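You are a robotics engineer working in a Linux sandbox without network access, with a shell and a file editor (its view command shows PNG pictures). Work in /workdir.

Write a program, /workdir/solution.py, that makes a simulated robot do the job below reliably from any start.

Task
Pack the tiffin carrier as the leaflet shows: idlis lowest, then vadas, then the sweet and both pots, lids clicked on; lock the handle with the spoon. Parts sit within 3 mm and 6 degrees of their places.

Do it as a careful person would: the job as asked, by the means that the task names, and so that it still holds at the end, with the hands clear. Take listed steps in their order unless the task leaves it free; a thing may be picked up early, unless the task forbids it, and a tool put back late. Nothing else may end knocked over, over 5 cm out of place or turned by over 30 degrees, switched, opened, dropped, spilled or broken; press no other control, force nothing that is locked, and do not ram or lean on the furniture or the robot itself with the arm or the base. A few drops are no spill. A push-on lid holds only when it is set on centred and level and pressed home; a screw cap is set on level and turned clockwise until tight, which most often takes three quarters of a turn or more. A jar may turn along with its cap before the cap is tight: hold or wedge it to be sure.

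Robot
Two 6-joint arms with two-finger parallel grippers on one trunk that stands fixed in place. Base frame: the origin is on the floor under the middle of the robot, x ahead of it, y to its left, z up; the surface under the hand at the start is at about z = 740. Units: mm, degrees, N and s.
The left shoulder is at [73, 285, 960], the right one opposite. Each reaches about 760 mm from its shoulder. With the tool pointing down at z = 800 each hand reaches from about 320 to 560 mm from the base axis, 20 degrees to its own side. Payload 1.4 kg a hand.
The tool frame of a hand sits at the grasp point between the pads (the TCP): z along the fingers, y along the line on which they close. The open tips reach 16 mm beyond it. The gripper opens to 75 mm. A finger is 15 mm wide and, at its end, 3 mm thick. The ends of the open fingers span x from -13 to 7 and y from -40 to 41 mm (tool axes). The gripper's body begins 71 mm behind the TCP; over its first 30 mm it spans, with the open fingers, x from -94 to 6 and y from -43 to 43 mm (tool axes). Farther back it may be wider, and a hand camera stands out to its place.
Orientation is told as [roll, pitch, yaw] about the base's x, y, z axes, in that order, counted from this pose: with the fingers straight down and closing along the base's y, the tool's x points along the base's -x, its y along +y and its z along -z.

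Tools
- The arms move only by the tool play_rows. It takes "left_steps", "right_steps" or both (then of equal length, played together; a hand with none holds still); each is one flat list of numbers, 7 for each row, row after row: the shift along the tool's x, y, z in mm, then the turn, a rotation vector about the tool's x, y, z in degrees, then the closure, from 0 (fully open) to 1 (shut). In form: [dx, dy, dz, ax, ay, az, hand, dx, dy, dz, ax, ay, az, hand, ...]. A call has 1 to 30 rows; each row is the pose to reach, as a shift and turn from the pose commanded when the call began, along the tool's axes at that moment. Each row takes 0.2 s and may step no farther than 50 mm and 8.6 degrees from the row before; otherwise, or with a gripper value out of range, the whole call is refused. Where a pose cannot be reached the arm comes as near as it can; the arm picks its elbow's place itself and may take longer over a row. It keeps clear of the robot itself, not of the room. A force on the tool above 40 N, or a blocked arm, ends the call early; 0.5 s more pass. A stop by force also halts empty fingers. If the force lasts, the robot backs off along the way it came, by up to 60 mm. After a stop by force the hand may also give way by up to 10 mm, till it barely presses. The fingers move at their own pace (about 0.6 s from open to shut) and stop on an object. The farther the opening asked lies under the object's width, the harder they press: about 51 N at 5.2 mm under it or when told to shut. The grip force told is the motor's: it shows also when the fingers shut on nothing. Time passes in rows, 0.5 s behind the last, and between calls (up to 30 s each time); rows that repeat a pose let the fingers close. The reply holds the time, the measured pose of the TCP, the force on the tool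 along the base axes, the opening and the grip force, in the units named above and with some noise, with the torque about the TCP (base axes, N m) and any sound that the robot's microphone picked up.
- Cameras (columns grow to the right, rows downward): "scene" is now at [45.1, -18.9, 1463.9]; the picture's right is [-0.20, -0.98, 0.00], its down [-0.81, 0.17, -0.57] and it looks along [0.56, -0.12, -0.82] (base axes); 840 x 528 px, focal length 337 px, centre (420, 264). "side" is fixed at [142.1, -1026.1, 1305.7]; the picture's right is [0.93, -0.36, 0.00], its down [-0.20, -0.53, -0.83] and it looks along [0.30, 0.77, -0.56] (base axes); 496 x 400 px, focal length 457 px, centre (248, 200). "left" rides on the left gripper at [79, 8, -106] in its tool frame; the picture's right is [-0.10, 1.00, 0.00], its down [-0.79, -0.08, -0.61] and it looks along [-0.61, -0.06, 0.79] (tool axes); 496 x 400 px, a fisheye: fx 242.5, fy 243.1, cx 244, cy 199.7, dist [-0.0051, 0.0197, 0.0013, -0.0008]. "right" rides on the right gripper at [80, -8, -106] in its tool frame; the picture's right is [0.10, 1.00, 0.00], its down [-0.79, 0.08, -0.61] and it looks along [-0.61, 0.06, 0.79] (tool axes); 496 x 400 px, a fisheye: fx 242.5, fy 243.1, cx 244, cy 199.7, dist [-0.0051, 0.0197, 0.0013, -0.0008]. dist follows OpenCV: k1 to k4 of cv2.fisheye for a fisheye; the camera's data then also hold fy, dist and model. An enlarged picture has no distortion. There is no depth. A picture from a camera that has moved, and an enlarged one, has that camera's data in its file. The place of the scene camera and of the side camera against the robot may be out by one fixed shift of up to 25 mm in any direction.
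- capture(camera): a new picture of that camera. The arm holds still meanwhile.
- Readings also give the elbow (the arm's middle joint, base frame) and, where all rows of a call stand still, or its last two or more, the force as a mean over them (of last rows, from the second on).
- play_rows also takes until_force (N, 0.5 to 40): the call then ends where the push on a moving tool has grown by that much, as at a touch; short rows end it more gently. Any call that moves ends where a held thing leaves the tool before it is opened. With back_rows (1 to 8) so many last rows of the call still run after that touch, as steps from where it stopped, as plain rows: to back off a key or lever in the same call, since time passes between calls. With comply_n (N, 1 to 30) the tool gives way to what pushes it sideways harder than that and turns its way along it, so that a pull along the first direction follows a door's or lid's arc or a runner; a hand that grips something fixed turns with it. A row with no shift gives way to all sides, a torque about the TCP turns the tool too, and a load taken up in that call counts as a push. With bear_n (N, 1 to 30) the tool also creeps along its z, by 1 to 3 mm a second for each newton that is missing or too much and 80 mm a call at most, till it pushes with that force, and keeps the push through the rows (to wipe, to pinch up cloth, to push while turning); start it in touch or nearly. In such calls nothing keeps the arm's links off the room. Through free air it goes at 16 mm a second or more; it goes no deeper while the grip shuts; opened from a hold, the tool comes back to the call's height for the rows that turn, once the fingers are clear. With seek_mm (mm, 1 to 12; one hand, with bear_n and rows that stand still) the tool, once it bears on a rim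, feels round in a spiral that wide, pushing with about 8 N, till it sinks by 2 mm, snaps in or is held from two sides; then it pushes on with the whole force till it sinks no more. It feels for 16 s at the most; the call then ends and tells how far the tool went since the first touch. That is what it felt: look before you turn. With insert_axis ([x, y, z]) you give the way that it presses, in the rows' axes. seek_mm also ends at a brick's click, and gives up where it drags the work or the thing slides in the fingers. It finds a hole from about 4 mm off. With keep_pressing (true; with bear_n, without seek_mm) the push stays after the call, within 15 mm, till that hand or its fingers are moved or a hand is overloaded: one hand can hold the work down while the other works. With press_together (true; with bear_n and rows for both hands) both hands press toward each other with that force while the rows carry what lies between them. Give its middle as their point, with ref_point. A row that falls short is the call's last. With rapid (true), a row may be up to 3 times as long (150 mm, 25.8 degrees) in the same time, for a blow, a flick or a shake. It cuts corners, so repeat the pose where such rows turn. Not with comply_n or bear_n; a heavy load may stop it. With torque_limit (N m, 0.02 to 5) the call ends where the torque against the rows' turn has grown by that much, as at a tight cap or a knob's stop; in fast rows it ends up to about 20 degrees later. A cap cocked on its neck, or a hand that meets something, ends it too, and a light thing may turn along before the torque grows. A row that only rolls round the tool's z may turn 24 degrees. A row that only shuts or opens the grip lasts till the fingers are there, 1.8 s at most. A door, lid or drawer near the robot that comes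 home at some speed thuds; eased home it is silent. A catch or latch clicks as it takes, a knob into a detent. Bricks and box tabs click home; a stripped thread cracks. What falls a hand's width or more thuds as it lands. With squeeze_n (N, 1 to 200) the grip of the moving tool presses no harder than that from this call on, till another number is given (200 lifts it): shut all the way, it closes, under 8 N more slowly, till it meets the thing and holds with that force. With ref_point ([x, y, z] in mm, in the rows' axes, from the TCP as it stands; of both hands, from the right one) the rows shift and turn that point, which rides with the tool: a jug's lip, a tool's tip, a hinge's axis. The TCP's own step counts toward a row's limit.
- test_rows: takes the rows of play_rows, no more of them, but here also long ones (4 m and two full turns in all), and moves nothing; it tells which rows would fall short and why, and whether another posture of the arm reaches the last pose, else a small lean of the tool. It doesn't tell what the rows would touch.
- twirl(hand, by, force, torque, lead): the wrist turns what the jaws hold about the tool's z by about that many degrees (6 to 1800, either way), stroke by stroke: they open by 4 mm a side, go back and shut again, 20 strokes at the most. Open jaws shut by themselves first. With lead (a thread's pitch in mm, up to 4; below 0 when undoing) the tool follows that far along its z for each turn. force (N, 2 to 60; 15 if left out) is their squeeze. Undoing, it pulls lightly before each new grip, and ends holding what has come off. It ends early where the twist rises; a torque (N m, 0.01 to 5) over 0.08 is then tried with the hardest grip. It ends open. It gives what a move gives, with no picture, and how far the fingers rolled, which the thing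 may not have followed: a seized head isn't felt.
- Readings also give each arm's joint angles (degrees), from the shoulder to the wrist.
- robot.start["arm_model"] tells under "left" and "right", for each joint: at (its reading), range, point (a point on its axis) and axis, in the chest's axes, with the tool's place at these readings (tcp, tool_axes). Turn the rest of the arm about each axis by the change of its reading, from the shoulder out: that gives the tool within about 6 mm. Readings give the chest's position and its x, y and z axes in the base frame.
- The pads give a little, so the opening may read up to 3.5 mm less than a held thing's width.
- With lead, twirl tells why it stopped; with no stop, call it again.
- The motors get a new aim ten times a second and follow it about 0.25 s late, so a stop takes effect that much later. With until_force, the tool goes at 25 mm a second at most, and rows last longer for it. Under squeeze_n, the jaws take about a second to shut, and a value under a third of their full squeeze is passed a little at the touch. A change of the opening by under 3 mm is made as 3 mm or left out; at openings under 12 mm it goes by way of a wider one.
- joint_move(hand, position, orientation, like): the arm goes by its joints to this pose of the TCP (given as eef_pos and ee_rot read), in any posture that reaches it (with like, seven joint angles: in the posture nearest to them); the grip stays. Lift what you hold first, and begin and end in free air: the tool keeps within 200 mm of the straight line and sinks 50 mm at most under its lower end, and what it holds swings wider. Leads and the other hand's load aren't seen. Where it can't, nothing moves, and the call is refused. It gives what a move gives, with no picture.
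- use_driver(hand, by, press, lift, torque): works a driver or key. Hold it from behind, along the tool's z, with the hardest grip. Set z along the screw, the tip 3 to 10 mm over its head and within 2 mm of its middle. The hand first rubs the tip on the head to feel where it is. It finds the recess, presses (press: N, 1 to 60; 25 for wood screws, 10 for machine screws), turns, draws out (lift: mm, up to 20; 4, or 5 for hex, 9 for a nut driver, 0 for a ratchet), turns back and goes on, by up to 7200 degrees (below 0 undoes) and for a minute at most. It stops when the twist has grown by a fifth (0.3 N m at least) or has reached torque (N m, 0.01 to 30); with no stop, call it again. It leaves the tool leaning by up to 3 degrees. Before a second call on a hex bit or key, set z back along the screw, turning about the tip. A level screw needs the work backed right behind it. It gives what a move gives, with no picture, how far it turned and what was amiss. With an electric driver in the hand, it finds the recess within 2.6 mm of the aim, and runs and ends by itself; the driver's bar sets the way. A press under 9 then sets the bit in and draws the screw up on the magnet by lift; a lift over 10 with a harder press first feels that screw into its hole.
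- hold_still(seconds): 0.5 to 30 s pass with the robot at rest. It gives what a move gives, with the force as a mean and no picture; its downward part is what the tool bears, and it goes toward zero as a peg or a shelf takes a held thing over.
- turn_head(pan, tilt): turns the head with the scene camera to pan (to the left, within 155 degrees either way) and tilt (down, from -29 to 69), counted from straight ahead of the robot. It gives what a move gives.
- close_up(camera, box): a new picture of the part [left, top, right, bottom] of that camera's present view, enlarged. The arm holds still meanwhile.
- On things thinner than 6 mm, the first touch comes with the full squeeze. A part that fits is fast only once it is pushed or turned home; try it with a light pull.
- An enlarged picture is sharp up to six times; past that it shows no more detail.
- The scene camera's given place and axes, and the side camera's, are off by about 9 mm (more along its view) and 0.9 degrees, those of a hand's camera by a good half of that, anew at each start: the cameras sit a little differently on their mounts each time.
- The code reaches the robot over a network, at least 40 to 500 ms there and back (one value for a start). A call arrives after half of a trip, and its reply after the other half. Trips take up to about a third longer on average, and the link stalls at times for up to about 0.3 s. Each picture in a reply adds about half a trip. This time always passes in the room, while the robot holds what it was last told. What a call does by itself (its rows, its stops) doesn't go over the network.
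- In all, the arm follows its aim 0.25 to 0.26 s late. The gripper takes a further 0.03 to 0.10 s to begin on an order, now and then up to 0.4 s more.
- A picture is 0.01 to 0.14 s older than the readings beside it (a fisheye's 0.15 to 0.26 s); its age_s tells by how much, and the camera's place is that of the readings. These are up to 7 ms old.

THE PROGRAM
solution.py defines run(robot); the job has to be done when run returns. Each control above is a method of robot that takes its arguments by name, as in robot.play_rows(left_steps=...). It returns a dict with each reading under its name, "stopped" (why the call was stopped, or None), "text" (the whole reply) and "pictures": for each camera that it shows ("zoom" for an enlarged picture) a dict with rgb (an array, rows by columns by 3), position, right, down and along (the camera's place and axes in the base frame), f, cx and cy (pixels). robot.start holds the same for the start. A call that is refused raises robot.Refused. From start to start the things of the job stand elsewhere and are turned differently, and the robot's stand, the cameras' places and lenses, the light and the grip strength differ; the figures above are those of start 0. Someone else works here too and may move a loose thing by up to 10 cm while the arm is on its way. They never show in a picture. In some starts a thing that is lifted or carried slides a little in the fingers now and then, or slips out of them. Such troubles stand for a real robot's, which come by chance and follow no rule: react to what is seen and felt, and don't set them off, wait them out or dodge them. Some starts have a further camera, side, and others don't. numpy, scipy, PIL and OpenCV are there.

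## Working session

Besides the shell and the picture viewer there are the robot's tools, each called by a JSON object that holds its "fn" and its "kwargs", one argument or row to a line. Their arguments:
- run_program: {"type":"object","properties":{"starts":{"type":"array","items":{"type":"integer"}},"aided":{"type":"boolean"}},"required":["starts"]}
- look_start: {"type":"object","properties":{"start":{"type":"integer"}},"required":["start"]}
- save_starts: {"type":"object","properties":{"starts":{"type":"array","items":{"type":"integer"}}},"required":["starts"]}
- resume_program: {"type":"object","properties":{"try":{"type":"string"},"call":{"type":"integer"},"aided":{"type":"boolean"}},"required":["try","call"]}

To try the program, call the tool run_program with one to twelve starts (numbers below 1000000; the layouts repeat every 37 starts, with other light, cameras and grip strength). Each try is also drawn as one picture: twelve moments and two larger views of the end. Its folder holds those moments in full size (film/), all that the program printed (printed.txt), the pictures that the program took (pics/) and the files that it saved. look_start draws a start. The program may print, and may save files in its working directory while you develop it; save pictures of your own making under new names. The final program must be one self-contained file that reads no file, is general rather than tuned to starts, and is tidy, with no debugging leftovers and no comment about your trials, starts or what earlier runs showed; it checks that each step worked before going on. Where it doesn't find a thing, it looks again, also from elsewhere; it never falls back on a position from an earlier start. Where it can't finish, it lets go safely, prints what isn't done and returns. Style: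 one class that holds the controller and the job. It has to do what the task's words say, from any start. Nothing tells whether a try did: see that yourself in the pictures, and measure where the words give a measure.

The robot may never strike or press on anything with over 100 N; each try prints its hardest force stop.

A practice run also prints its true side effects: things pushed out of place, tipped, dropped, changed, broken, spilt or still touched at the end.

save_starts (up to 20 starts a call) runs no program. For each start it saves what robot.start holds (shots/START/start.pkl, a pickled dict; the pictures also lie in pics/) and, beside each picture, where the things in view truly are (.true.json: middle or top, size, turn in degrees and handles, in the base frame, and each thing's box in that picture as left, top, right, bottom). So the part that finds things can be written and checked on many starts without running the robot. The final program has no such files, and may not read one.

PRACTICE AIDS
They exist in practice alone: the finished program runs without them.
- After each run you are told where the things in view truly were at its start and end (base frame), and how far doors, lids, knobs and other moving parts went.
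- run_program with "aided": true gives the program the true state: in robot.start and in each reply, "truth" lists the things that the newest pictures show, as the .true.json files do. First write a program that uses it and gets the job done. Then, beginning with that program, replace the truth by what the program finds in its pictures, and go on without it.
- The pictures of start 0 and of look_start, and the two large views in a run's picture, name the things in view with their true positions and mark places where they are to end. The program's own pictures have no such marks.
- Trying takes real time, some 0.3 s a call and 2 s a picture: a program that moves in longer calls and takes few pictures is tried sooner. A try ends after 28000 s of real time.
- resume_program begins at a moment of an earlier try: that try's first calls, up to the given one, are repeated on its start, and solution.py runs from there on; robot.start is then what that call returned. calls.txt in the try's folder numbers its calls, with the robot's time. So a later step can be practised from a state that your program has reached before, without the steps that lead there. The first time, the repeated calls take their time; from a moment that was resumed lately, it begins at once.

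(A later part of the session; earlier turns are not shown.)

```bash
cd /workdir; ls; wc -l src/*.py; ls runs | tail -12; cat dev/x_topple.py
```

```text
dev
mont.py
old
pics
runs
shots
solution.py
src
start0
   194 src/a_geometry.py
   142 src/b_shapes.py
   166 src/c_parts.py
   160 src/d_match.py
    98 src/e_survey.py
   124 src/f_world.py
   359 src/g_control.py
   230 src/h_look.py
   354 src/i_carry.py
   719 src/j_job.py
  2546 total
033_start55
033_start56
034_start56
035_start56
036_start74
036_start77
036_start92
036_start93
037_start14
037_start38
037_start49
037_start56
def extra(J):
    lid=J.loose('lid')[0]; h=J.loose('handle')[0]
    def tr(name): print('   TRUTH',[(t['centre'],t['yaw'],t['tilt']) for t in J.robot.truth if t['name']==name])
    for k in range(3):
        ways=J.ways_to_take(lid,J.all_ways(lid.shape.grips))
        if max([w.take_room for w in ways]+[0])>3: break
        p=lid.position.copy(); J.pull_nearer(lid); print('   LID MOVED',lid.position-p)
    for rep in range(2):
        way=max(J.ways_to_take(h,J.all_ways(h.shape.grips[:9:3],('right',))),key=lambda w:w.take_room); way.put_room=0
        if not J.take(h,way): continue
        arm=J.arms['right']; sg=1 if rep else -1
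        place=pose(np.r_[h.position[:2],TABLE+16],yaw=heading(h.pose[:,0]))@pose(rotation=turn(0,58*sg))
        J.travel('right',raised(J.tool_for('right',place),20)); J.reach('right',J.tool_for('right',place))
        J.let_go('right'); J.set_gap('right',70); J.glide('right',shifted(arm.pose,-60*arm.pose[:3,2]))
        J.find_again(h); print('   FOUND toppled',h.shape is TOPPLED_HANDLE,fmt(h.position),heading(h.pose[:,0])); tr('carrying handle')
        for k in range(3):
            if h.shape is not TOPPLED_HANDLE: break
            t0=time.time(); J.stand_up(h); print('   STOOD',h.shape is not TOPPLED_HANDLE,fmt(h.position),heading(h.pose[:,0]),time.time()-t0); tr('carrying handle')
```

```bash
cd /workdir; cat src/j_job.py
```

```text
    # ------------------------------------------------------------ the job: frame and tins

    def choose(self, kind):
        """The thing that the present step is about: the nearest one of its kind, and the same on a new attempt."""
        if self.current is None:
            self.current = min(self.loose(kind), key=lambda thing: np.linalg.norm(thing.position - self.frame.position))
        return self.current

    def in_way(self, spaces):
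        """How far each thing is from being in the way of the work at the frame's place."""
        (centre, radius), (side, side_radius) = self.keep_free()
        return {thing: min(space(centre)[0] - radius, space(side)[0] - side_radius if thing.shape.height > 26 else self.FREE)
                for thing, space in spaces.items()}

    def spaces(self):
        return {thing: self.view.space([thing], edge=False) for thing in self.things if thing is not self.frame}

    def choose_frame_place(self):
        """Where both arms can work on the frame, with few things in the way."""
        duties = [("left", grip(BACK + [0, 0, height], (2, 13), 90, 30)) for height in (20, 130)]
        duties += [("right", grip(np.array([20, -53, 262]), (-8, -7), 200, 30))]
        duties += [("right", grip(FRONT_RIGHT + [0, 0, 160], (0, 10), 150, 12))]
        duties += [("right", grip(np.array([x, 0, SPOON_SEAT]), (4, 14), 180, 38)) for x in (75, 230)]
        spaces, edge, options = self.spaces(), self.view.space([]), []
        for x, y, yaw in product(range(330, 521, 10), range(-190, 111, 10), (-12, 0, 12, 24, 34)):
            spot = self.frame_place = pose((x, y, TABLE), yaw=heading([x, y] - SHOULDER["left"][:2]) - 90 + yaw)
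            margin = min(joint_margin(self.joints(hand, spot @ T)) for hand, T in duties)
            if margin < 0 or edge(spot[:3, 3])[0] < 80:
                continue
            gaps = self.in_way(spaces)
            in_way = [thing for thing, gap in gaps.items() if gap < 12]
            tight = min([gaps[thing] for thing in in_way if not thing.shape.grips] + [12])
            spoon_room = self.clearance("right", spot @ duties[-1][1], 14, np.zeros((0, 3)))
            if tight > 1 and spoon_room > 8 and not any(thing.kind == "leaflet" for thing in in_way):
                room = min(gap for gap in gaps.values() if gap >= 12)
                options.append((0.7 * min(margin, 24) + 2 * min(margin, 5) + 0.2 * min(room, 40) + 0.5 * min(spoon_room, 20)
                                + 0.7 * tight - sum(30 if thing.kind in CAKES else 5 for thing in in_way) - 0.1 * abs(yaw), spot))
        if not options:
            raise Trouble("no place for the frame within reach of both arms")
        self.frame_place = max(options, key=lambda option: option[0])[1]

    def set_up_frame(self):
        self.choose_frame_place()
        spot = self.frame_place
        for _ in range(10):
            gaps = self.in_way(self.spaces())
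            thing = min((thing for thing in gaps if thing.shape.grips), key=gaps.get)
            if gaps[thing] < 9:
                self.move_aside(thing)
                continue
            hand, turned = self.fetch(self.frame, lambda: spot, 30)
            self.put_on_table(hand, spot @ turned)
            if self.frame_is_set_up():
                return
        raise Trouble("could not set the frame in its place")

    def frame_is_set_up(self):
        """Counts the empty frame's axes like those of its place; returns whether it stands there."""
        if self.frame.pose[:3, 0] @ self.frame_place[:3, 0] < 0:
            self.world.rename(self.frame, pose(yaw=180))
        return strayed(self.frame.pose, self.frame_place) < 10

    def approach(self, hand, goal, watch):
        """Travels toward a pose, and looks before it would enter a tight place."""
        self.travel(hand, goal(), enter=False)
        if self.miss(hand, goal()) > 18:
            watch()

    def lower(self, hand, place, stages, watch):
        """Leads a load toward its place in stages, lining it up anew at each; returns False if it is held up.

        A stage is how far from the place it lies, along the frame's axes, and how closely it has to be met.
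        After the first there is no room for large corrections.
        """
        for i, (offset, within) in enumerate(stages):
            goal = lambda: shifted(self.tool_for(hand, place()), self.frame.pose[:3, :3] @ offset)
            if self.miss(hand, goal()) > 5 and not self.feel(hand, goal()):
                return False
            for _ in range(3):
                self.world.loosen(self.held[hand], [0.3] * 6)
                watch()
                miss = self.miss(hand, goal())
                if i and miss > 8:
                    return False
                self.reach(hand, goal(), within, step=3)
                if miss < within + 2:
                    break
        return True

    def insert(self, hand, place, stages, watch):
        """Leads a load through its stages, anew from above if it is held up."""
        load = self.held[hand]
        for _ in range(3):
            if self.lower(hand, place, stages, watch):
                return
            self.lift_clear(hand)
            self.nudged()
            self.world.loosen(load, [2] * 6)
            self.look_at_load(hand)
            poses = [shifted(self.tool_for(hand, place()), self.frame.pose[:3, :3] @ offset) for offset, _ in stages]
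            if self.room_along(hand, poses + [self.tool_for(hand, place())], self.arms[hand].gap, self.things_skin()) < 1:
                break
        raise Trouble(f"the {load.kind} does not go to its place")

    def seat(self, hand, place, depth=5.0, trims=0):
        """Sets the load down from just above its place, and trims so many times what it then lies beside that."""
        goal = self.tool_for(hand, place)
        command = raised(goal, -depth)
        for _ in range(1 + trims):
            self.glide(hand, command, step=1.5)
            short = (goal[:3, 3] - self.arms[hand].position) * [1, 1, 0]
            self.note("seat", self.arms[hand].position - goal[:3, 3])
            if np.linalg.norm(short) < 0.6:
                break
            command = shifted(command, np.clip(short, -2, 2))

    def nudged(self):
        """Allows for the frame having slid a little under a touch."""
        self.world.loosen(self.frame, [1.2, 1.2, 0, 0, 0, 0.8])

    def watcher(self, cameras, things, centre, half, marks=1):
        """A function that measures things from these cameras round a point of the frame.

        The first so many things are the marks, of which one must be seen.
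        """
        def watch():
            seen = [thing for camera in cameras for thing in self.look(camera, things, moved(self.frame.pose, centre), half)]
            if not any(thing in seen for thing in things[:marks]):
                raise Trouble(f"the {things[0].kind} is not where it was")
        return watch

    def leave_on_frame(self, hand, turned, rise, extra):
        """Lets go of a part of the carrier, which from now on goes with the frame."""
        thing = self.held[hand]
        self.release(hand, rise, extra)
        self.world.attach(thing, self.frame)
        self.world.rename(thing, turned)
        self.world.loosen(thing, [1, 1, 2, 1.5, 1.5, 1])
        self.nudged()

    def confirm_seat(self, hand, thing, seen, height):
        """Checks that a part was seen lying level in the middle of the frame at this height."""
        off = to_vector(pose(-height * UP) @ thing.local)
        self.note(thing.kind, "off", off)
        if thing not in seen:
            self.fallen = hand, thing
        if thing not in seen or (np.abs(off[:3]) > [4, 4, 2.8]).any() or lean(thing.local) > 2.5:
            raise Trouble(f"the {thing.kind} is not seated")
        self.rest_on(thing, self.frame, height)

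    def stack_tin(self, level):
        if not self.tins and not self.frame_is_set_up():
            self.set_up_frame()
        tin, frame = self.choose("tin"), self.frame
        floor = BASE_FLOOR + level * TIN_PITCH
        over = UPRIGHT_TOP - floor
        upright_grips = [grip for grip in tin.shape.grips if lean(grip) > 147]
        hand, turned = self.fetch(tin, lambda: raised(frame.pose, floor), over + 20, grips=upright_grips)
        place = lambda: raised(frame.pose, floor) @ turned
        aside = 32 * np.sign((turned @ inverse(tin.local))[1, 3])

        def watch():
            if frame not in self.look(hand, [tin, frame] + self.tins[-1:], moved(tin.pose, 10 * UP), 105) and \
                    tin.position[2] > TABLE + UPRIGHT_TOP and not self.look_at("scene", frame):
                raise Trouble("the frame is not where it was")

        # The tin's lower edge goes down beside the uprights' tops, where it cannot catch on them.
        stages = [((0, aside, over + 16), 2), ((0, aside, over - 16), 2), ((0, 0, over - 16), 1.5), ((0, 0, 10), 1.2)]
        self.travel(hand, self.tool_for(hand, frame.pose @ pose((0, aside, floor + over + 18)) @ turned))
        self.insert(hand, place, stages, watch)
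        self.seat(hand, place())
        self.leave_on_frame(hand, turned, 50, 14)
        self.confirm_seat(hand, tin, self.inspect(hand, tin, [frame]), floor)
        self.disregarded |= set(self.contents() if self.tins else ())
        self.tins.append(tin)

    def inspect(self, hand, top, others, wanted=None):
        """Looks down on the topmost part and on other things, from a second place too if the wanted one is not found.

        Returns those that were found.
        """
        centre = moved(top.pose, 0.5 * top.shape.height * UP)
        azimuth, seen = heading(centre - SHOULDER[hand]), []
        for swings, tilts, least in (((0,), (6, 16, 26), 0.42), ((-50, 50), (14, 24), 0.34)):
            ways = [aimed(azimuth + swing, tilt)[:, 2] for swing, tilt in product(swings, tilts)]
            self.travel(hand, self.viewpoint(hand, centre, ways, (180, 220, 260)))
            seen += self.look(hand, [top] + others, centre, 85, least)
            if (wanted or top) in seen:
                break
        return seen

    # ------------------------------------------------------------ the job: what goes into the tins

    def contents(self):
        return [thing for thing in self.things if thing.parent is self.tins[-1]]

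    @staticmethod
    def hands_for(piece):
        return ["left"] if piece.kind in CAKES else HANDS

    def way_to_shift(self, piece, move):
        """The grip with most room in which a piece can be moved by a little within its tin, or None."""
        points, best, best_value = self.things_skin([piece], piece.position), None, -self.FREE
        for way, S in product(self.all_ways(piece.shape.grips, self.hands_for(piece)), turns_of(piece.shape)):
            T, cost = piece.pose @ S @ way.grip, 0.03 * abs(lean(way.grip) - 160)
            poses = [raised(shifted(T, share * move), rise) for rise in (0, 20, 45) for share in (0, 1)]
            room = min(self.room_along(way.hand, poses, self.opening(piece), points, floor=max(best_value + cost, 1)), 8)
            if room > max(best_value + cost, 1):
                best, best_value = SimpleNamespace(**vars(way), symmetry=S), room - cost
        self.note("shift", piece.kind, move, best_value)
        return best

    def set_in(self, thing, support, spot):
        """Sets a thing down in the topmost tin, at a spot of that tin or of a pot in it; returns the hand.

        One that lies in the tin near its spot is only just lifted.
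        """
        tin = self.tins[-1]
        over, move = tin.position[2] + TIN_HEIGHT - moved(support.pose, spot)[2], moved(support.pose, spot) - thing.position
        way = self.way_to_shift(thing, move) if thing.parent is support and np.linalg.norm(move) < 8 else None
        only_shift = way is not None and self.grasp(thing, way)
        if only_shift:
            hand, turned = way.hand, pose(yaw=heading((inverse(tin.pose) @ thing.pose)[:, 0]))
        else:
            hand, turned = self.fetch(thing, lambda: support.pose @ pose(spot), over + 15, self.hands_for(thing))
        place = lambda: support.pose @ pose(spot) @ turned
        watch = self.watcher([hand], [tin, thing] + self.contents(), tin.local[:3, 3] + 45 * UP, 85)
        if only_shift:
            self.glide(hand, raised(self.arms[hand].pose, 8), step=2)
            self.world.loosen(thing, [0.5] * 6)
            watch()
        else:
            # A thing whose place is close to the wall passes the rim a little farther in.
            outward = moved(inverse(self.frame.pose), place()[:3, 3]) * [1, 1, 0]
            inward = -unit(outward) * np.clip(np.linalg.norm(outward) + thing.shape.width / 2 - 50, 0, 3.2)
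            self.approach(hand, lambda: raised(self.tool_for(hand, place()), over + 10), watch)
            self.insert(hand, place, [(inward + (over + 10) * UP, 1.3), (inward + 18 * UP, 1.3)], watch)
        self.reach(hand, raised(self.tool_for(hand, place()), 7), 0.7, step=3)
        self.seat(hand, place(), 3.5, trims=2)
        self.release(hand, over + 8, 4.5)
        self.world.attach(thing, tin)
        self.world.loosen(thing, [1.5, 1.5, 2, 3, 3, 1])
        if support is tin:
            self.rest_on(thing, tin, TIN_FLOOR)
        self.nudged()
        return hand

    def check_tin(self, hand, thing):
        """Measures all that lies in the topmost tin; this thing must be among it."""
        for piece in self.contents():
            self.world.loosen(piece, [1, 1, 0, 0, 0, 0])
        others = [thing] + [piece for piece in self.contents() if piece is not thing]
        if thing not in self.inspect(hand, self.tins[-1], others, thing):
            self.fallen = hand, thing
            raise Trouble(f"the {thing.kind} does not lie in the tin as it should")

    def fork(self, cake, way, R, lift):
        """The pose in which both fingertips touch a cake, and by how many degrees the way lies within their V."""
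        tips, across, rings = FORK @ R.T, np.cross(UP, way), cake.shape.bodies[0][0][::40]
        rise = lift - tips[..., 2].min()
        radii = np.interp(tips[..., 2] + rise, rings[:, 2], rings[:, 0], right=0)
        offsets = np.arange(-16, 16.1, 0.25)
        chords = radii ** 2 - (tips @ across - offsets[:, None, None]) ** 2
        ahead = np.where(chords > 0, tips @ way + np.sqrt(np.abs(chords)), -self.FREE).max(2)
        i = 2 + np.abs(ahead[2:-2, 0] - ahead[2:-2, 1]).argmin()
        slopes = np.arctan(ahead[i + 2] - ahead[i - 2]) / DEG
        T = pose(cake.position - ahead[i].max() * way - offsets[i] * across + rise * UP, R)
        return T, min(slopes.max(), -slopes.min())

    def plan_push(self, cake, aim):
        """The stroke that brings a cake nearest to its aim with room for the hand: way, tool axes and height."""
        points, best = self.things_skin([cake], cake.position), (-20.0, None)
        for off in (0, 12, -12, 25, -25, 40, -40, 55, -55):
            way, length = along(heading(aim) + off), np.linalg.norm(aim) * np.cos(off * DEG)
< truncated lines 276-438 >
... = spot, spot * [0.025, 0.025, 0] * (first is None)
        first = spot - self.allowances[piece] if first is None else np.array(first)
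        self.check_tin("left" if piece.parent is tin else self.set_in(piece, tin, first), piece)
        self.tidy_tin(piece, 1.5 if kind in CAKES and spot[1] < 0 else 1.8)

    def press(self, cap):
        """Presses a pot's lid straight down with the shut fingers, till it snaps or the push is too hard."""
        hand, touch = self.touch_top(cap, np.zeros(3))
        arm, command = self.arms[hand], raised(touch, -3)
        self.glide(hand, command, step=1.5)
        start, rest = arm.position, np.array(self.reply[hand + "_wrist_force"]) * [0.5, 0.5, 0]
        for deeper in [8] * 4 + [5] * 22:
            force = self.reply[hand + "_wrist_force"] - rest
            self.note("press", arm.position - touch[:3, 3], command[:3, 3] - touch[:3, 3], force)
            if self.snapped or force[2] > 31:
                break
            command = shifted(command, np.r_[np.clip(0.6 * (force + start - arm.position)[:2], -3, 3), -deeper])
            self.play(hand, [command] * 2)
        self.lift_off(hand, command)
        self.world.loosen(cap, [1.5, 1.5, 3, 2, 2, 0])
        return hand

    def cap_pot(self, spot):
        """Sets a lid on the pot at this spot and presses it home; from then on the two are one piece."""
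        cap, tin = self.choose("cap"), self.tins[-1]
        pot = min((thing for thing in self.things if thing.kind == "pot"),
                  key=lambda pot: np.linalg.norm(pot.position - moved(tin.pose, spot)))
        for _ in range(3):
            if pot.parent is cap:
                break
            self.snapped = False
            self.check_tin(self.set_in(cap, pot, (CAP_SEAT + 2) * UP), cap)
            self.note("cap on pot", to_vector(inverse(pot.pose) @ cap.pose))
            hand = self.press(cap)
            if self.snapped:
                self.world.rename(cap, pose(-CAP_SEAT * UP))
                self.rest_on(cap, tin, TIN_FLOOR)
                self.world.put(pot, pose(), np.full(6, 0.1), cap)
                self.disregarded.add(pot)
                cap.shape, self.homes[cap], self.allowances[cap] = CLOSED_POT, self.homes[pot], spot * [0.025, 0.025, 0]
            self.check_tin(hand, cap)
        if pot.parent is not cap:
            raise Trouble("a pot's lid does not click on")
        self.tidy_tin(cap, 2.1)

    # ------------------------------------------------------------ the job: closing the carrier

    def put_lid(self):
        """The lid only just fits between the uprights: it goes down beside them and slides in."""
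        lid, frame = self.choose("lid"), self.frame
        over = UPRIGHT_TOP - LID_SEAT
        hand, turned = self.fetch(lid, lambda: raised(frame.pose, LID_SEAT), over + 15)
        place = lambda: raised(frame.pose, LID_SEAT) @ turned
        aside = 30 * np.sign(moved(inverse(frame.pose), SHOULDER[hand])[1])
        watch = self.watcher([hand, "scene"], [frame, self.tins[-1], lid], (LID_SEAT + 25) * UP, 100, marks=2)
        self.travel(hand, self.tool_for(hand, frame.pose @ pose((0, aside, UPRIGHT_TOP + 15)) @ turned))
        self.insert(hand, place, [((0, aside, over + 12), 1.5), ((0, aside, 18), 1.0), ((0, 0, 14), 0.7)], watch)
        self.seat(hand, place())
        self.leave_on_frame(hand, pose(), 45, 12)
        self.confirm_seat(hand, lid, self.inspect(hand, lid, [frame]), LID_SEAT)
        self.disregarded |= set(self.contents())

    def watch_from_side(self, busy):
        """Sets the left camera where it sees the near upright's top from the side, clear of the right hand's poses."""
        centre = moved(self.frame.pose, [UPRIGHT_X - 15, 0, SPOON_SEAT])
        ways = [self.frame.pose[:3, :3] @ aimed(yaw, tilt)[:, 2] for yaw in (90, 75) for tilt in (52, 62)]
        avoid = np.vstack([moved(T, GRIPPER_SKIN) for T in busy])
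        self.travel("left", self.viewpoint("left", centre, ways, (200, 240, 280), avoid))

    def wiggle_down(self, hand, touch):
        """Works the handle's slots over the uprights' tops, which they meet at this pose; returns whether it sank."""
        across = self.frame.pose[:3, 0]
        for swings in ([0, 0, 0], [2, -2, 3, -3, 4, -4, 0]):
            self.play(hand, [raised(shifted(touch, swing * across), -min(2 + 2.5 * i, 7)) for i, swing in enumerate(swings)])
            self.note("wiggle", self.arms[hand].position - touch[:3, 3], self.reply[hand + "_wrist_force"])
            if self.arms[hand].position[2] < touch[2, 3] - 4.5:
                return True
        return False

    def put_handle(self):
        handle, frame = self.choose("handle"), self.frame
        over = UPRIGHT_TOP - HANDLE_SEAT
        hand, turned = self.fetch(handle, lambda: raised(frame.pose, HANDLE_SEAT), over + 15, ("right",))
        place = lambda: raised(frame.pose, HANDLE_SEAT) @ turned
        self.travel(hand, raised(self.tool_for(hand, place()), over + 15))
        self.watch_from_side([self.tool_for(hand, place())])
        watch = self.watcher([hand, "left"], [frame, handle], [20, 0, UPRIGHT_TOP - 10], 100)
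        for _ in range(4):
            self.insert(hand, place, [((over + 10) * UP, 1.2), ((over + 3) * UP, 0.5)], watch)
            if self.wiggle_down(hand, raised(self.tool_for(hand, place()), over)):
                break
            self.lift_clear(hand)
            self.nudged()
            self.world.loosen(handle, [2] * 6)
        else:
            raise Trouble("the handle does not go over the uprights")
        self.insert(hand, place, [(7 * UP, 1.5)], watch)
        self.seat(hand, place())
        self.leave_on_frame(hand, turned, 40, 14)
        centre = moved(frame.pose, HANDLE_SEAT * UP)
        seen = self.look("left", [frame, handle], centre, 100) + self.look(hand, [frame, handle])
        self.confirm_seat(hand, handle, seen, HANDLE_SEAT)

    def spoon_at(self, tip, rise=0.0):
        """The spoon's pose on its way through the uprights, by the place of its tip along the frame."""
        return self.frame.pose @ pose((tip + SPOON_TIP, 0, SPOON_SEAT + rise), yaw=180)

    def lead_spoon(self, hand, spoon):
        """Leads the spoon's tip from stop to stop, each just before or just behind something that it has to pass."""
        for tip, rise in ((UPRIGHT_X + 16, 3), (UPRIGHT_X + 5, 1.2), (UPRIGHT_X - 8, 1.2), (34, 1), (-34, 1),
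                          (-UPRIGHT_X + 7, 1), (-UPRIGHT_X - 7, 1)):
            middle = [(tip + UPRIGHT_X) / 2 + 15, 0, SPOON_SEAT - 10]
            watch = self.watcher(["left", "scene"], [self.frame, spoon], middle, 125)
            if not self.lower(hand, partial(self.spoon_at, tip), [(rise * UP, 0.6)], watch):
                return False
            self.note("spoon", to_vector(inverse(self.spoon_at(tip)) @ spoon.pose))
        return True

    def thread_spoon(self):
        """Takes the spoon by its neck and threads it through both uprights, as far as the fingers let it."""
        spoon, hand = self.choose("spoon"), "right"
        neck = [grip(np.array([SPOON_NECK + 8, 0, 3]), (4.5, 13.5), 0, tilt) for tilt in (34, 38)]
        self.fetch(spoon, lambda: self.spoon_at(UPRIGHT_X + 20), 20, (hand,), neck)
        self.travel(hand, self.tool_for(hand, self.spoon_at(UPRIGHT_X + 22, 8)))
        self.watch_from_side([self.tool_for(hand, self.spoon_at(tip)) for tip in (-70, 0, 80)])
        for _ in range(3):
            if self.lead_spoon(hand, spoon):
                self.leave_on_frame(hand, pose(), 30, 10)
                return
            self.lift_clear(hand)
            self.nudged()
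            self.world.loosen(spoon, [2] * 6)
            self.look_at_load(hand)
        raise Trouble("the spoon does not go through the uprights")

    def push_spoon_home(self):
        spoon, hand = next(thing for thing in self.things if thing.kind == "spoon"), "right"
        bowl = lambda: spoon.pose @ grip(np.array([-75, 0, 4]), (1, 9), 0, 36)
        watch = self.watcher(["left", "scene"], [spoon, self.frame], [40, 0, SPOON_SEAT - 10], 125)
        for _ in range(4):
            self.world.loosen(spoon, [1.5, 0.5, 0.5, 1, 0.5, 0.5])
            watch()
            short = spoon.local[0, 3] - SPOON_HOME
            self.note("spoon", to_vector(inverse(self.spoon_at(SPOON_HOME - SPOON_TIP)) @ spoon.pose))
            if abs(short) < 1.3:
                return
            self.set_gap(hand, 44)
            self.reach(hand, raised(bowl(), 25), 1.5)
            self.reach(hand, bowl(), 0.7, step=4)
            self.set_gap(hand, 0, squeeze_n=12)
            end = shifted(self.arms[hand].pose, -short * self.frame.pose[:3, 0])
            self.reach(hand, end, 0.6, step=1.5)
            self.set_gap(hand, 44)
            self.glide(hand, raised(end, 30))
            self.world.rename(spoon, pose((short, 0, 0)))
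            self.nudged()
        raise Trouble("the spoon is not pushed home")

    # ------------------------------------------------------------ the job as a whole

    def note(self, *words):
        pass

    def get_ready(self):
        for hand in HANDS:
            self.park(hand)
        self.find_all()

    def steps(self):
        """The job in the leaflet's order: what each step is called, and the step."""
        steps = [("finding the parts", self.get_ready),
                 ("checking the hands", lambda: [self.calibrate(hand) for hand in HANDS]),
                 ("the frame", self.set_up_frame)]
        for level, kind in enumerate(CAKES):
            steps += [(f"the tin for the {kind}s", partial(self.stack_tin, level)),
                      (f"the first {kind}", partial(self.put_in, kind, FRONT_LEFT, (-13, 12, TIN_FLOOR))),
                      (f"the second {kind}", partial(self.put_in, kind, FRONT_RIGHT, (14.5, 15.5, TIN_FLOOR))),
                      (f"the third {kind}", partial(self.put_in, kind, BACK))]
        return steps + [
            ("the top tin", partial(self.stack_tin, 2)),
            ("the sweet", partial(self.put_in, "laddoo", BACK)),
            ("the first pot", partial(self.put_in, "pot", FRONT_LEFT)),
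            ("the second pot", partial(self.put_in, "pot", FRONT_RIGHT)),
            ("the first pot's lid", partial(self.cap_pot, FRONT_LEFT)),
            ("the second pot's lid", partial(self.cap_pot, FRONT_RIGHT)),
            ("the carrier's lid", self.put_lid),
            ("the handle", self.put_handle),
            ("threading the spoon", self.thread_spoon),
            ("pushing the spoon home", self.push_spoon_home),
            ("clearing the hands", lambda: [self.park(hand) for hand in HANDS[::-1]])]

    def empty_hand(self, hand):
        """Draws a hand up from where it works and puts its load, if it has one, on a free spot of the table."""
        thing = self.held[hand]
        if self.arms[hand].position[2] < TABLE + 240:
            self.lift_clear(hand)
        if thing is not None:
            self.make_way(hand)
            holding = lambda grip: [SimpleNamespace(hand=hand, grip=grip, take_room=self.FREE)]
            level = self.way_to_table(thing, holding(inverse(thing.local)))
            way = level or self.way_to_table(thing, holding(self.grips[hand]))
            if way is None:
                raise Trouble(f"no free spot for the {thing.kind}")
            place = way.place
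            if not level:
                # It has swung round in the fingers too far to be set down level.
                place = place @ self.grips[hand] @ thing.local
                place = raised(place, max(TABLE + 2 - moved(place, thing.shape.skin)[:, 2].min(), 2))
            self.put_on_table(hand, place)

    def find_in_carrier(self, hand, thing):
        """Looks for a thing on or in the topmost part of the carrier, at each height at which it could lie."""
        top, small = (self.tins or [self.frame])[-1], thing.shape.radius < 50
        heights = {"tin": [TIN_PITCH if self.tins else BASE_FLOOR], "lid": [TIN_PITCH], "spoon": [],
                   "handle": [HANDLE_SEAT - top.local[2, 3]], "cap": [TIN_FLOOR + CAP_SEAT + 2, TIN_FLOOR, TIN_FLOOR + 12]
                   }.get(thing.kind, [TIN_FLOOR, TIN_FLOOR + 20])
        last = inverse(top.pose) @ thing.pose
        for doubt, height in product((1, 5), heights):
            guess = pose(np.r_[last[:2, 3] * small, height], yaw=heading(last[:, 0]))
            self.world.put(thing, guess, [11, 11, doubt, doubt, doubt, 5], top)
            if thing in self.inspect(hand, top, [thing]) and thing.local[2, 3] > min(heights) - 3 and not (small and (
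                    np.linalg.norm(thing.local[:2, 3]) + thing.shape.width / 2 > 59
                    or any(np.linalg.norm(piece.position - thing.position) < 18 for piece in self.contents()
                           if piece is not thing and piece.kind == thing.kind))):
                self.world.attach(thing, top if small else self.frame)
                return True
        return False

    def find_fallen(self):
        """Looks for a thing that got away: in the carrier if it was over that, else on the table."""
        hand, thing = self.fallen
        near = thing is not self.frame and np.linalg.norm((thing.position - self.frame.position)[:2]) < 70
        if not (near and self.find_in_carrier(hand, thing)):
            self.world.attach(thing, None)
            self.find_again(thing)
        self.fallen = None

    def recover(self):
        """Gets both hands empty and clear, and finds out anew where things are."""
        for hand in HANDS:
            self.empty_hand(hand)
        if self.tins:
            self.find_stack()
        if self.fallen:
            self.find_fallen()
        if self.frame:
            self.survey([kind for kind, shape in SHAPES.items() if shape.grips and self.loose(kind)
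                         and not (self.tins and kind == "frame")])

    def attempt(self, name, step):
        """Does a step, anew if it goes wrong; returns whether it is done."""
        self.current, self.tried = None, []
        for tries in range(self.TRIES):
            try:
                if tries:
                    self.recover()
                step()
                return True
            except Exception as trouble:
                print(f"{name}: {trouble}")
        return False

    def give_up(self):
        for hand in HANDS:
            for move in (self.empty_hand, self.park):
                try:
                    move(hand)
                except Exception as trouble:
                    print(f"clearing the {hand} hand: {trouble}")

    def pack(self):
        steps = self.steps()
        for done, (name, step) in enumerate(steps):
            if not self.attempt(name, step):
                self.give_up()
                print("Not done: " + ", ".join(name for name, _ in steps[done:]))
                return
        print("The tiffin carrier is packed and locked.")


def run(robot):
    TiffinPacker(robot).pack()
```

```bash
cd /workdir; cat src/i_carry.py
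```

```text
    # ------------------------------------------------------------ choosing grips and places

    def hover(self, thing, grip):
        """How far above a grip the fingertips are well clear of the thing."""
        return min(thing.shape.height, 60 + grip[2, 3]) - moved(grip, [0, 0, 15])[2] + 24

    def opening(self, thing):
        """How wide the fingers go round a thing; in a tin there is little room."""
        return thing.shape.width + 7 if thing.parent is not None and thing.shape.pinch else thing.shape.opening

    def best_of(self, hand, thing, grip, poses, points, rises, gap):
        """Of these poses of a thing, the one in which a grip has most room: that room and the pose."""
        best = (-5.0, None)
        for T in sorted(poses, key=lambda T: abs(wrap(heading(-(T @ grip)[:, 0]) - heading(T[:3, 3] - SHOULDER[hand])))):
            own = moved(T, thing.shape.skin[::3]) if thing.shape.height > 45 else None
            room = self.room_along(hand, [raised(T @ grip, rises[0])], gap, points, own, best[0])
            if room > best[0]:
                room = min(room, self.room_along(hand, [raised(T @ grip, rise) for rise in rises[1:]], gap, points,
                                                 None, best[0]))
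            if room > best[0]:
                best = (room, T)
            if room > 14:
                break
        return best

    def ways_to_take(self, thing, ways, at=None):
        """Rates hands and grips for a thing as it lies, or as it would lie at another pose."""
        at = thing.pose if at is None else at
        points, rated = self.things_skin([thing], at[:3, 3]), []
        for way in ways:
            rise = self.hover(thing, way.grip)
            room, T = self.best_of(way.hand, thing, way.grip, [at @ S for S in turns_of(thing.shape)],
                                   points, (0, rise, rise / 2), self.opening(thing))
            if T is not None:
                rated.append(SimpleNamespace(**{**vars(way), "take_room": room, "symmetry": inverse(at) @ T}))
        return rated

    def ways_to_put(self, thing, ways, place, rise):
        """Rates hands and grips for setting a thing down at a place, coming from this high above; the best first."""
        points, rated = self.things_skin([thing], place[:3, 3]), []
        for way in ways:
            room, T = self.best_of(way.hand, thing, way.grip, [place @ S for S in turns_of(thing.shape)],
                                   points, (0, rise, rise / 3, 2 * rise / 3), thing.shape.width + 6)
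            if T is not None:
                rated.append(SimpleNamespace(**{**vars(way), "put_room": room, "place": T}))
        return sorted(rated, key=lambda way: -way.put_room)

    def tuned(self, thing, way, rise):
        """Searches round a way of setting down a round thing for the turn, lean and pad point with most room."""
        pinch, place, points = thing.shape.pinch, way.place, self.things_skin([thing], way.place[:3, 3])
        here = np.r_[0, to_polar(way.grip)[4:], 0]
        low, high = [-40, -10, -pinch.side, -pinch.play], [40, 50, pinch.side, pinch.play]
        for scale in (1, 1, 1, 0.5, 0.5):
            for trial in np.unique(np.clip(here + scale * np.array(list(product(
                    (-5, 0, 5), (-4, 0, 4), (-2, 0, 2), (-2, 0, 2)))), low, high), axis=0):
                T, grip = place @ pose(yaw=trial[0]), pinch.grip(*trial[1:])
                room = self.room_along(way.hand, [raised(T @ grip, rise * share) for share in (0, 1, 0.33, 0.67)],
                                       thing.shape.width + 6, points, floor=way.put_room + 0.1)
                if room > way.put_room + 0.1:
                    here, way = trial, SimpleNamespace(hand=way.hand, grip=grip, place=T, put_room=room)
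        return way

    @staticmethod
    def merit(way):
        """Room counts most; then an upright hand, whose camera sees more."""
        return (min(way.take_room, 8) + min(way.put_room, 12) + 0.1 * min(way.take_room, way.put_room, 20)
                - 0.03 * abs(lean(way.grip) - 160))

    @staticmethod
    def all_ways(grips, hands=HANDS):
        return [SimpleNamespace(hand=hand, grip=grip) for hand in hands for grip in grips]

    def keep_free(self):
        """Circles on the table that must stay free round the frame: its own, and that of the leaning hand."""
        spot = self.frame_place
        return [] if spot is None else [(spot[:3, 3], 66.0), (moved(spot, [0, -135, 0]), 35.0)]

    def spots(self, thing):
        """Free places on the table for a thing, those with most room round them and nearest to it first."""
        shape, options = thing.shape, []
        space = self.view.space([other for other in self.things if other is not thing and other not in self.disregarded])
        spine = np.outer(np.linspace(-1, 1, 7), [shape.footprint[:, 0].max() - shape.breadth, 0, 0])
        zones = [] if thing is self.frame else self.keep_free() + self.reserved
        for x, y in product(range(240, 660, 20), range(-600, 440, 20)):
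            for yaw in range(0, shape.period or 1, 30) if space([x, y])[0] > shape.breadth + 14 else ():
                T = pose((x, y, TABLE), yaw=yaw)
                room = min([space(moved(T, spine)).min()] + [
                    np.linalg.norm((moved(T, spine) - centre)[:, :2], axis=1).min() - radius
                    for centre, radius in zones]) - shape.breadth
                if room > 14:
                    options.append((min(room, 45) - 0.08 * np.linalg.norm(T[:3, 3] - thing.position), T))
        return [T for _, T in sorted(options, key=lambda option: -option[0])]

    def way_to_table(self, thing, ways, wanted=(), posture=np.eye(4)):
        """One of these ways, with a free spot for the thing from which one of the wanted ways can take it; or None.

        Where the fingers reach below the thing, it is let go that much above the table.
        """
        drop = np.clip(0.6 - max(moved(way.grip, gripper_corners(thing.shape.width))[:, 2].min() for way in ways), 0, 15)
        tight = []
        for spot in self.spots(thing):
            if wanted and not any(way.take_room > 8 and self.well_within_reach(way.hand, spot @ way.symmetry @ way.grip)
                                  for way in self.ways_to_take(thing, wanted[:4], spot)):
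                continue
            way = max(self.ways_to_put(thing, ways, raised(spot, drop) @ posture, 40), key=self.merit, default=None)
            if way is not None and way.put_room > 8:
                return way
            if way is not None and way.put_room > 2:
                tight.append(way)
        return max(tight, key=lambda way: round(way.put_room), default=None)

    def clear_spot(self, thing, ways, wanted):
        """Moves as few small things as need be, so that there is such a spot."""
        small = [other for other in self.loose("pot", "cap", "laddoo", "handle") if other is not thing]
        self.disregarded |= set(small)
        way = self.way_to_table(thing, ways, wanted)
        for other in small if way else ():
            self.disregarded.remove(other)
            despite = self.way_to_table(thing, ways, wanted)
            if despite is None:
                self.disregarded.add(other)
            way = despite or way
        in_way = [other for other in small if other in self.disregarded]
        self.disregarded -= set(small)
        if way is None:
            raise Trouble(f"no free spot for the {thing.kind}")
        self.reserved = [(way.place[:3, 3], thing.shape.radius + 25)]
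        try:
            for other in in_way:
                self.move_aside(other)
        finally:
            self.reserved = []

    def move_aside(self, thing, wanted=()):
        """Moves a thing to a free spot, from which one of the wanted ways can take it."""
        ways = sorted(self.ways_to_take(thing, self.all_ways(thing.shape.grips)), key=lambda way: -way.take_room)
        if not ways or ways[0].take_room < 3:
            self.pull_nearer(thing)
            return
        ways = [way for way in ways if way.take_room >= min(10, 0.7 * ways[0].take_room)]
        ways = ways[::1 + len(ways) // 10]
        way = self.way_to_table(thing, ways, wanted)
        if way is None and self.reserved:
            raise Trouble(f"no free spot for the {thing.kind}")
        if way is None:
            self.clear_spot(thing, ways, wanted)
        elif self.take(thing, way):
            self.put_on_table(way.hand, way.place)

    def stand_up(self, handle):
        """Takes a toppled handle by its bar, and swings the hand over till it can drop back onto its plate."""
        ways = [way for way in self.ways_to_take(handle, self.all_ways(handle.shape.grips)) if way.take_room > 3]
        wanted = self.all_ways([grip(42 * UP, (-2, 5), yaw, 15) for yaw in (0, 180)], ("right",))
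        way = ways and self.way_to_table(handle, ways, wanted, ROCKED @ inverse(TOPPLED))
        if not way:
            self.move_aside(handle)
        elif self.take(handle, way):
            self.lower_to_table(way.hand, way.place)
            self.release(way.hand, 50, 20, unit(0.2 * UP - self.arms[way.hand].pose[:3, 2]))
            self.find_again(handle)

    def fetch(self, thing, place, rise, hands=HANDS, grips=None):
        """Takes a thing up in a grip that suits its place, by way of the table if need be.

        Returns the hand, and the turn against its place with which the thing is to be set down.
        """
        for _ in range(8):
            if thing.shape is TOPPLED_HANDLE:
                self.stand_up(thing)
                continue
            spot = place()
            ways = self.ways_to_put(thing, self.all_ways(grips or thing.shape.grips, hands), spot, rise)
            if ways and thing.shape.pinch and ways[0].put_room < 9:
                firsts = ways[:2] + [way for way in ways[2:] if way.hand != ways[0].hand][:2] + ways[2:8:3]
                ways = sorted(ways + [self.tuned(thing, way, rise) for way in firsts], key=lambda way: -way.put_room)
            if not ways or ways[0].put_room < 1:
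                raise Trouble(f"no grip suits the {thing.kind}'s place")
            ways = [way for way in ways if way.put_room >= min(9, 0.75 * ways[0].put_room)]
            tool = lambda way: thing.pose @ way.symmetry @ way.grip
            way = max(self.ways_to_take(thing, ways), default=None,
                      key=lambda way: self.merit(way) - 3 * sum(strayed(tool(way), T) < 8 for T in self.tried))
            if way is None or way.take_room < (3 if thing.parent is None else 1):
                self.move_aside(thing, ways)
                continue
            self.tried.append(tool(way))
            if self.take(thing, way):
                return way.hand, inverse(spot) @ way.place
        raise Trouble(f"could not take up the {thing.kind}")

    # ------------------------------------------------------------ taking and putting

    def shut_on(self, hand, thing):
        """Shuts the fingers on a thing, on food anew till the grip is light but sure; returns whether they hold it."""
        arm, shape = self.arms[hand], thing.shape
        self.set_gap(hand, 0, squeeze_n=shape.squeeze)
        for again in (1, 2, 3) if shape.squeeze == SOFT else ():
            if 1.6 < self.reply[hand + "_finger_force"] < 7.2 or arm.gap < shape.least_gap:
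                break
            self.set_gap(hand, self.opening(thing) + 1.1 * again)
            self.set_gap(hand, 0, squeeze_n=SOFT)
        return shape.least_gap < arm.gap < shape.width + 5

    def sure_of(self, hand, thing):
        """Looks whether a thing that the hand has come to is still there; if not, finds it anew."""
        if self.look_at(hand, thing, 0.3 if thing is self.confirmed else 0.42) or thing.parent is not None:
            return True
        self.find_again(thing)
        self.confirmed = thing
        return False

    def grasp(self, thing, way):
        """Grips a thing; returns False, knowing anew where it lies, if that did not work."""
        hand, arm = way.hand, self.arms[way.hand]
        self.make_way(hand)
        self.world.rename(thing, way.symmetry)
        planned, rise = thing.pose @ way.grip, self.hover(thing, way.grip)
        goal = lambda height: raised(thing.pose @ way.grip, height)
        self.set_gap(hand, self.opening(thing))
        self.travel(hand, goal(rise))
        if (not self.sure_of(hand, thing) or strayed(goal(0), planned) > 14
                or not self.can_reach(hand, goal(0), goal(20), goal(rise))):
            return False
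        self.reach(hand, goal(rise), within=6)
        if self.reach(hand, goal(20), within=2.5) < 6:
            self.look_at(hand, thing)
        if self.reach(hand, goal(20), within=4) > 6 or self.reach(hand, goal(0), 1.2 if thing.shape.pinch else 1.8, step=5) > 4.5:
            raise Trouble(f"something is in the way of the fingers at the {thing.kind}")
        if not self.shut_on(hand, thing):
            self.set_gap(hand, self.opening(thing))
            self.glide(hand, raised(arm.pose, rise))
            self.world.loosen(thing, [6, 6, 0.2, 0.1, 0.1, 6])
            return False
        self.world.attach(thing, arm)
        self.held[hand], self.grips[hand], self.bare_lead[hand] = thing, way.grip, self.lead[hand]
        self.world.loosen(thing, [1.2, 1.2, 0.6, 1.5, 1.5, 1.5])
        self.world.constrain(arm, thing, way.grip, [self.FREE, 0.5] + [self.FREE] * 4)
        return True

    def take(self, thing, way):
        """Grips a thing and lifts it; one that slides down in the fingers over the table is set back at once."""
        hand, arm, from_table = way.hand, self.arms[way.hand], thing.parent is None
        if not self.grasp(thing, way):
            return False
        height, as_gripped = thing.position[2], thing.local
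        self.lift_clear(hand)
        self.look_at_load(hand)
        if not from_table or (arm.pose @ as_gripped)[2, 3] - thing.position[2] < 7.5:
            return True
        self.glide(hand, raised(arm.pose, height - thing.position[2] - 2), step=4)
        self.leave_on_table(hand)
        return False

    def lift_clear(self, hand):
        """Draws the hand straight up; a load between the uprights until it is above what it was set on.

        The spoon is drawn out of the uprights first.
        """
        arm, load, height = self.arms[hand], self.held[hand], 30.0
        if load and load.kind == "spoon":
            along_frame, beside, above = moved(inverse(self.frame.pose), load.position)
            if np.hypot(beside, above - SPOON_SEAT) < 25 and along_frame < UPRIGHT_X + 20 + SPOON_TIP:
                way = (UPRIGHT_X + 20 + SPOON_TIP - along_frame) * self.frame.pose[:3, 0]
                self.glide(hand, shifted(arm.pose, way), step=4)
        elif load not in (None, self.frame) and np.linalg.norm((load.position - self.frame.position)[:2]) < 60:
            top = TABLE + UPRIGHT_TOP if load.shape.radius > 50 else self.tins[-1].position[2] + TIN_HEIGHT
            height = max(top + 15 - load.position[2], 5)
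        self.glide(hand, raised(arm.pose, height), step=6)

    def look_at_load(self, hand):
        """Measures how a thing sits in the fingers, unless the camera has a tin's rim edge-on."""
        thing = self.held[hand]
        if thing.kind != "tin" or lean(thing.local) > 143:
            self.world.loosen(thing, [0.5] * 6)
            self.look_at(hand, thing)

    def tool_for(self, hand, place):
        """Where the tool has to be for its load to be at a place; food may hang a few degrees askew."""
        load = self.held[hand]
        askew = to_vector(self.grips[hand] @ load.local) * [0, 0, 0, 1, 1, 1] * (load.kind in FOOD)
        return place @ from_vector(askew * 5 / max(np.linalg.norm(askew), 5)) @ inverse(load.local)

    def release(self, hand, rise, extra=6.0, way=UP):
        """Opens the fingers a little and draws the hand straight away."""
        arm, width = self.arms[hand], self.held[hand].shape.width
        self.let_go(hand)
        self.set_gap(hand, max(arm.gap, width) + extra)
        start = arm.pose
        self.play(hand, [shifted(start, far * way) for far in np.r_[2:13:3, 18:rise:8, rise]])

    def put_on_table(self, hand, place):
        self.lower_to_table(hand, place)
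        self.leave_on_table(hand)

    def lower_to_table(self, hand, place):
        self.travel(hand, raised(self.tool_for(hand, place), 35))
        self.look_at_load(hand)
        self.reach(hand, raised(self.tool_for(hand, place), 7), within=2)
        self.glide(hand, raised(self.tool_for(hand, place), -2.5), step=2)

    def leave_on_table(self, hand):
        thing = self.held[hand]
        self.release(hand, self.hover(thing, inverse(thing.local)), 14)
        self.world.loosen(thing, [2, 2, 3, 3, 3, 2])
        self.stand(thing)
        if not self.look_at(hand, thing):
            self.find_again(thing)

    def pull_nearer(self, thing):
        """Drags a thing that is too far to be gripped toward the nearer shoulder, with the shut fingers laid on it."""
        if thing.kind not in PULLS or thing.parent is not None:
            raise Trouble(f"the {thing.kind} is out of reach")
        radius, height, overhang, press = PULLS[thing.kind]
        hand = min(HANDS, key=lambda hand: np.linalg.norm(thing.position - SHOULDER[hand]))
        outward, points = heading(thing.position - SHOULDER[hand]), self.things_skin([thing], thing.position)
        space, options = self.view.space([other for other in self.things if other is not thing]), []
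        section = box((-5.4, 6.5), (-3, 3), (15 - overhang,))

        def touch(way, R):
            corners = section @ R.T
            return pose(thing.position + radius * way + height * UP - np.r_[corners[:, :2].mean(0), corners[:, 2].min()], R)

        for off, length in product(range(-45, 46, 15), (20, 35, 55, 80)):
            way = -along(outward + off)
            if space(thing.position + np.outer(np.linspace(10, length, 8), way)).min() < thing.shape.breadth + 5:
                continue
            for tilt, roll in product(range(40, 77, 4), (0, 90, -90)):
                R = aimed(outward, tilt) @ turn(2, roll)
                stroke = [shifted(touch(way, R), far * way + up * UP) for far in (0, length) for up in (35, 0)]
                room = self.room_along(hand, stroke, 0, points, floor=2)
                if room > 2:
                    gain = min(length, 2 * thing.shape.radius - 10) * np.cos(off * DEG) - 0.1 * length
                    options.append((gain + 3 * min(room, 12) - 0.2 * abs(off) - 0.1 * abs(roll) - 0.1 * tilt, way, length, R))
        if not options:
            raise Trouble(f"the {thing.kind} is out of reach")
        _, way, length, R = max(options, key=lambda option: option[0])
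        self.note("pull", thing.kind, hand, length, wrap(heading(-way) - outward), lean(pose(UP, R)), R[2, 1])
        self.make_way(hand)
        self.set_gap(hand, 0, squeeze_n=10)
        planned = touch(way, R)
        self.travel(hand, raised(planned, 35))
        if not self.sure_of(hand, thing) or strayed(touch(way, R), planned) > 14 or not self.can_reach(hand, touch(way, R)):
            return
        self.reach(hand, raised(touch(way, R), 10), within=2)
        start = raised(touch(way, R), -press)
        self.glide(hand, start, step=2)
        self.note("pull touch", self.arms[hand].position - touch(way, R)[:3, 3], self.reply[hand + "_wrist_force"])
        self.play(hand, [shifted(start, far * way) for far in np.arange(4, length + 1, 4)])
        self.note("pulled", self.arms[hand].position - touch(way, R)[:3, 3], self.reply[hand + "_wrist_force"])
        self.glide(hand, raised(self.arms[hand].pose, 40), step=6)
        self.world.rename(thing, pose(inverse(thing.pose)[:3, :3] @ (length * way)))
        self.world.loosen(thing, [8, 8, 0, 0, 0, 6])
        if not self.look_at(hand, thing):
            self.find_again(thing)
```

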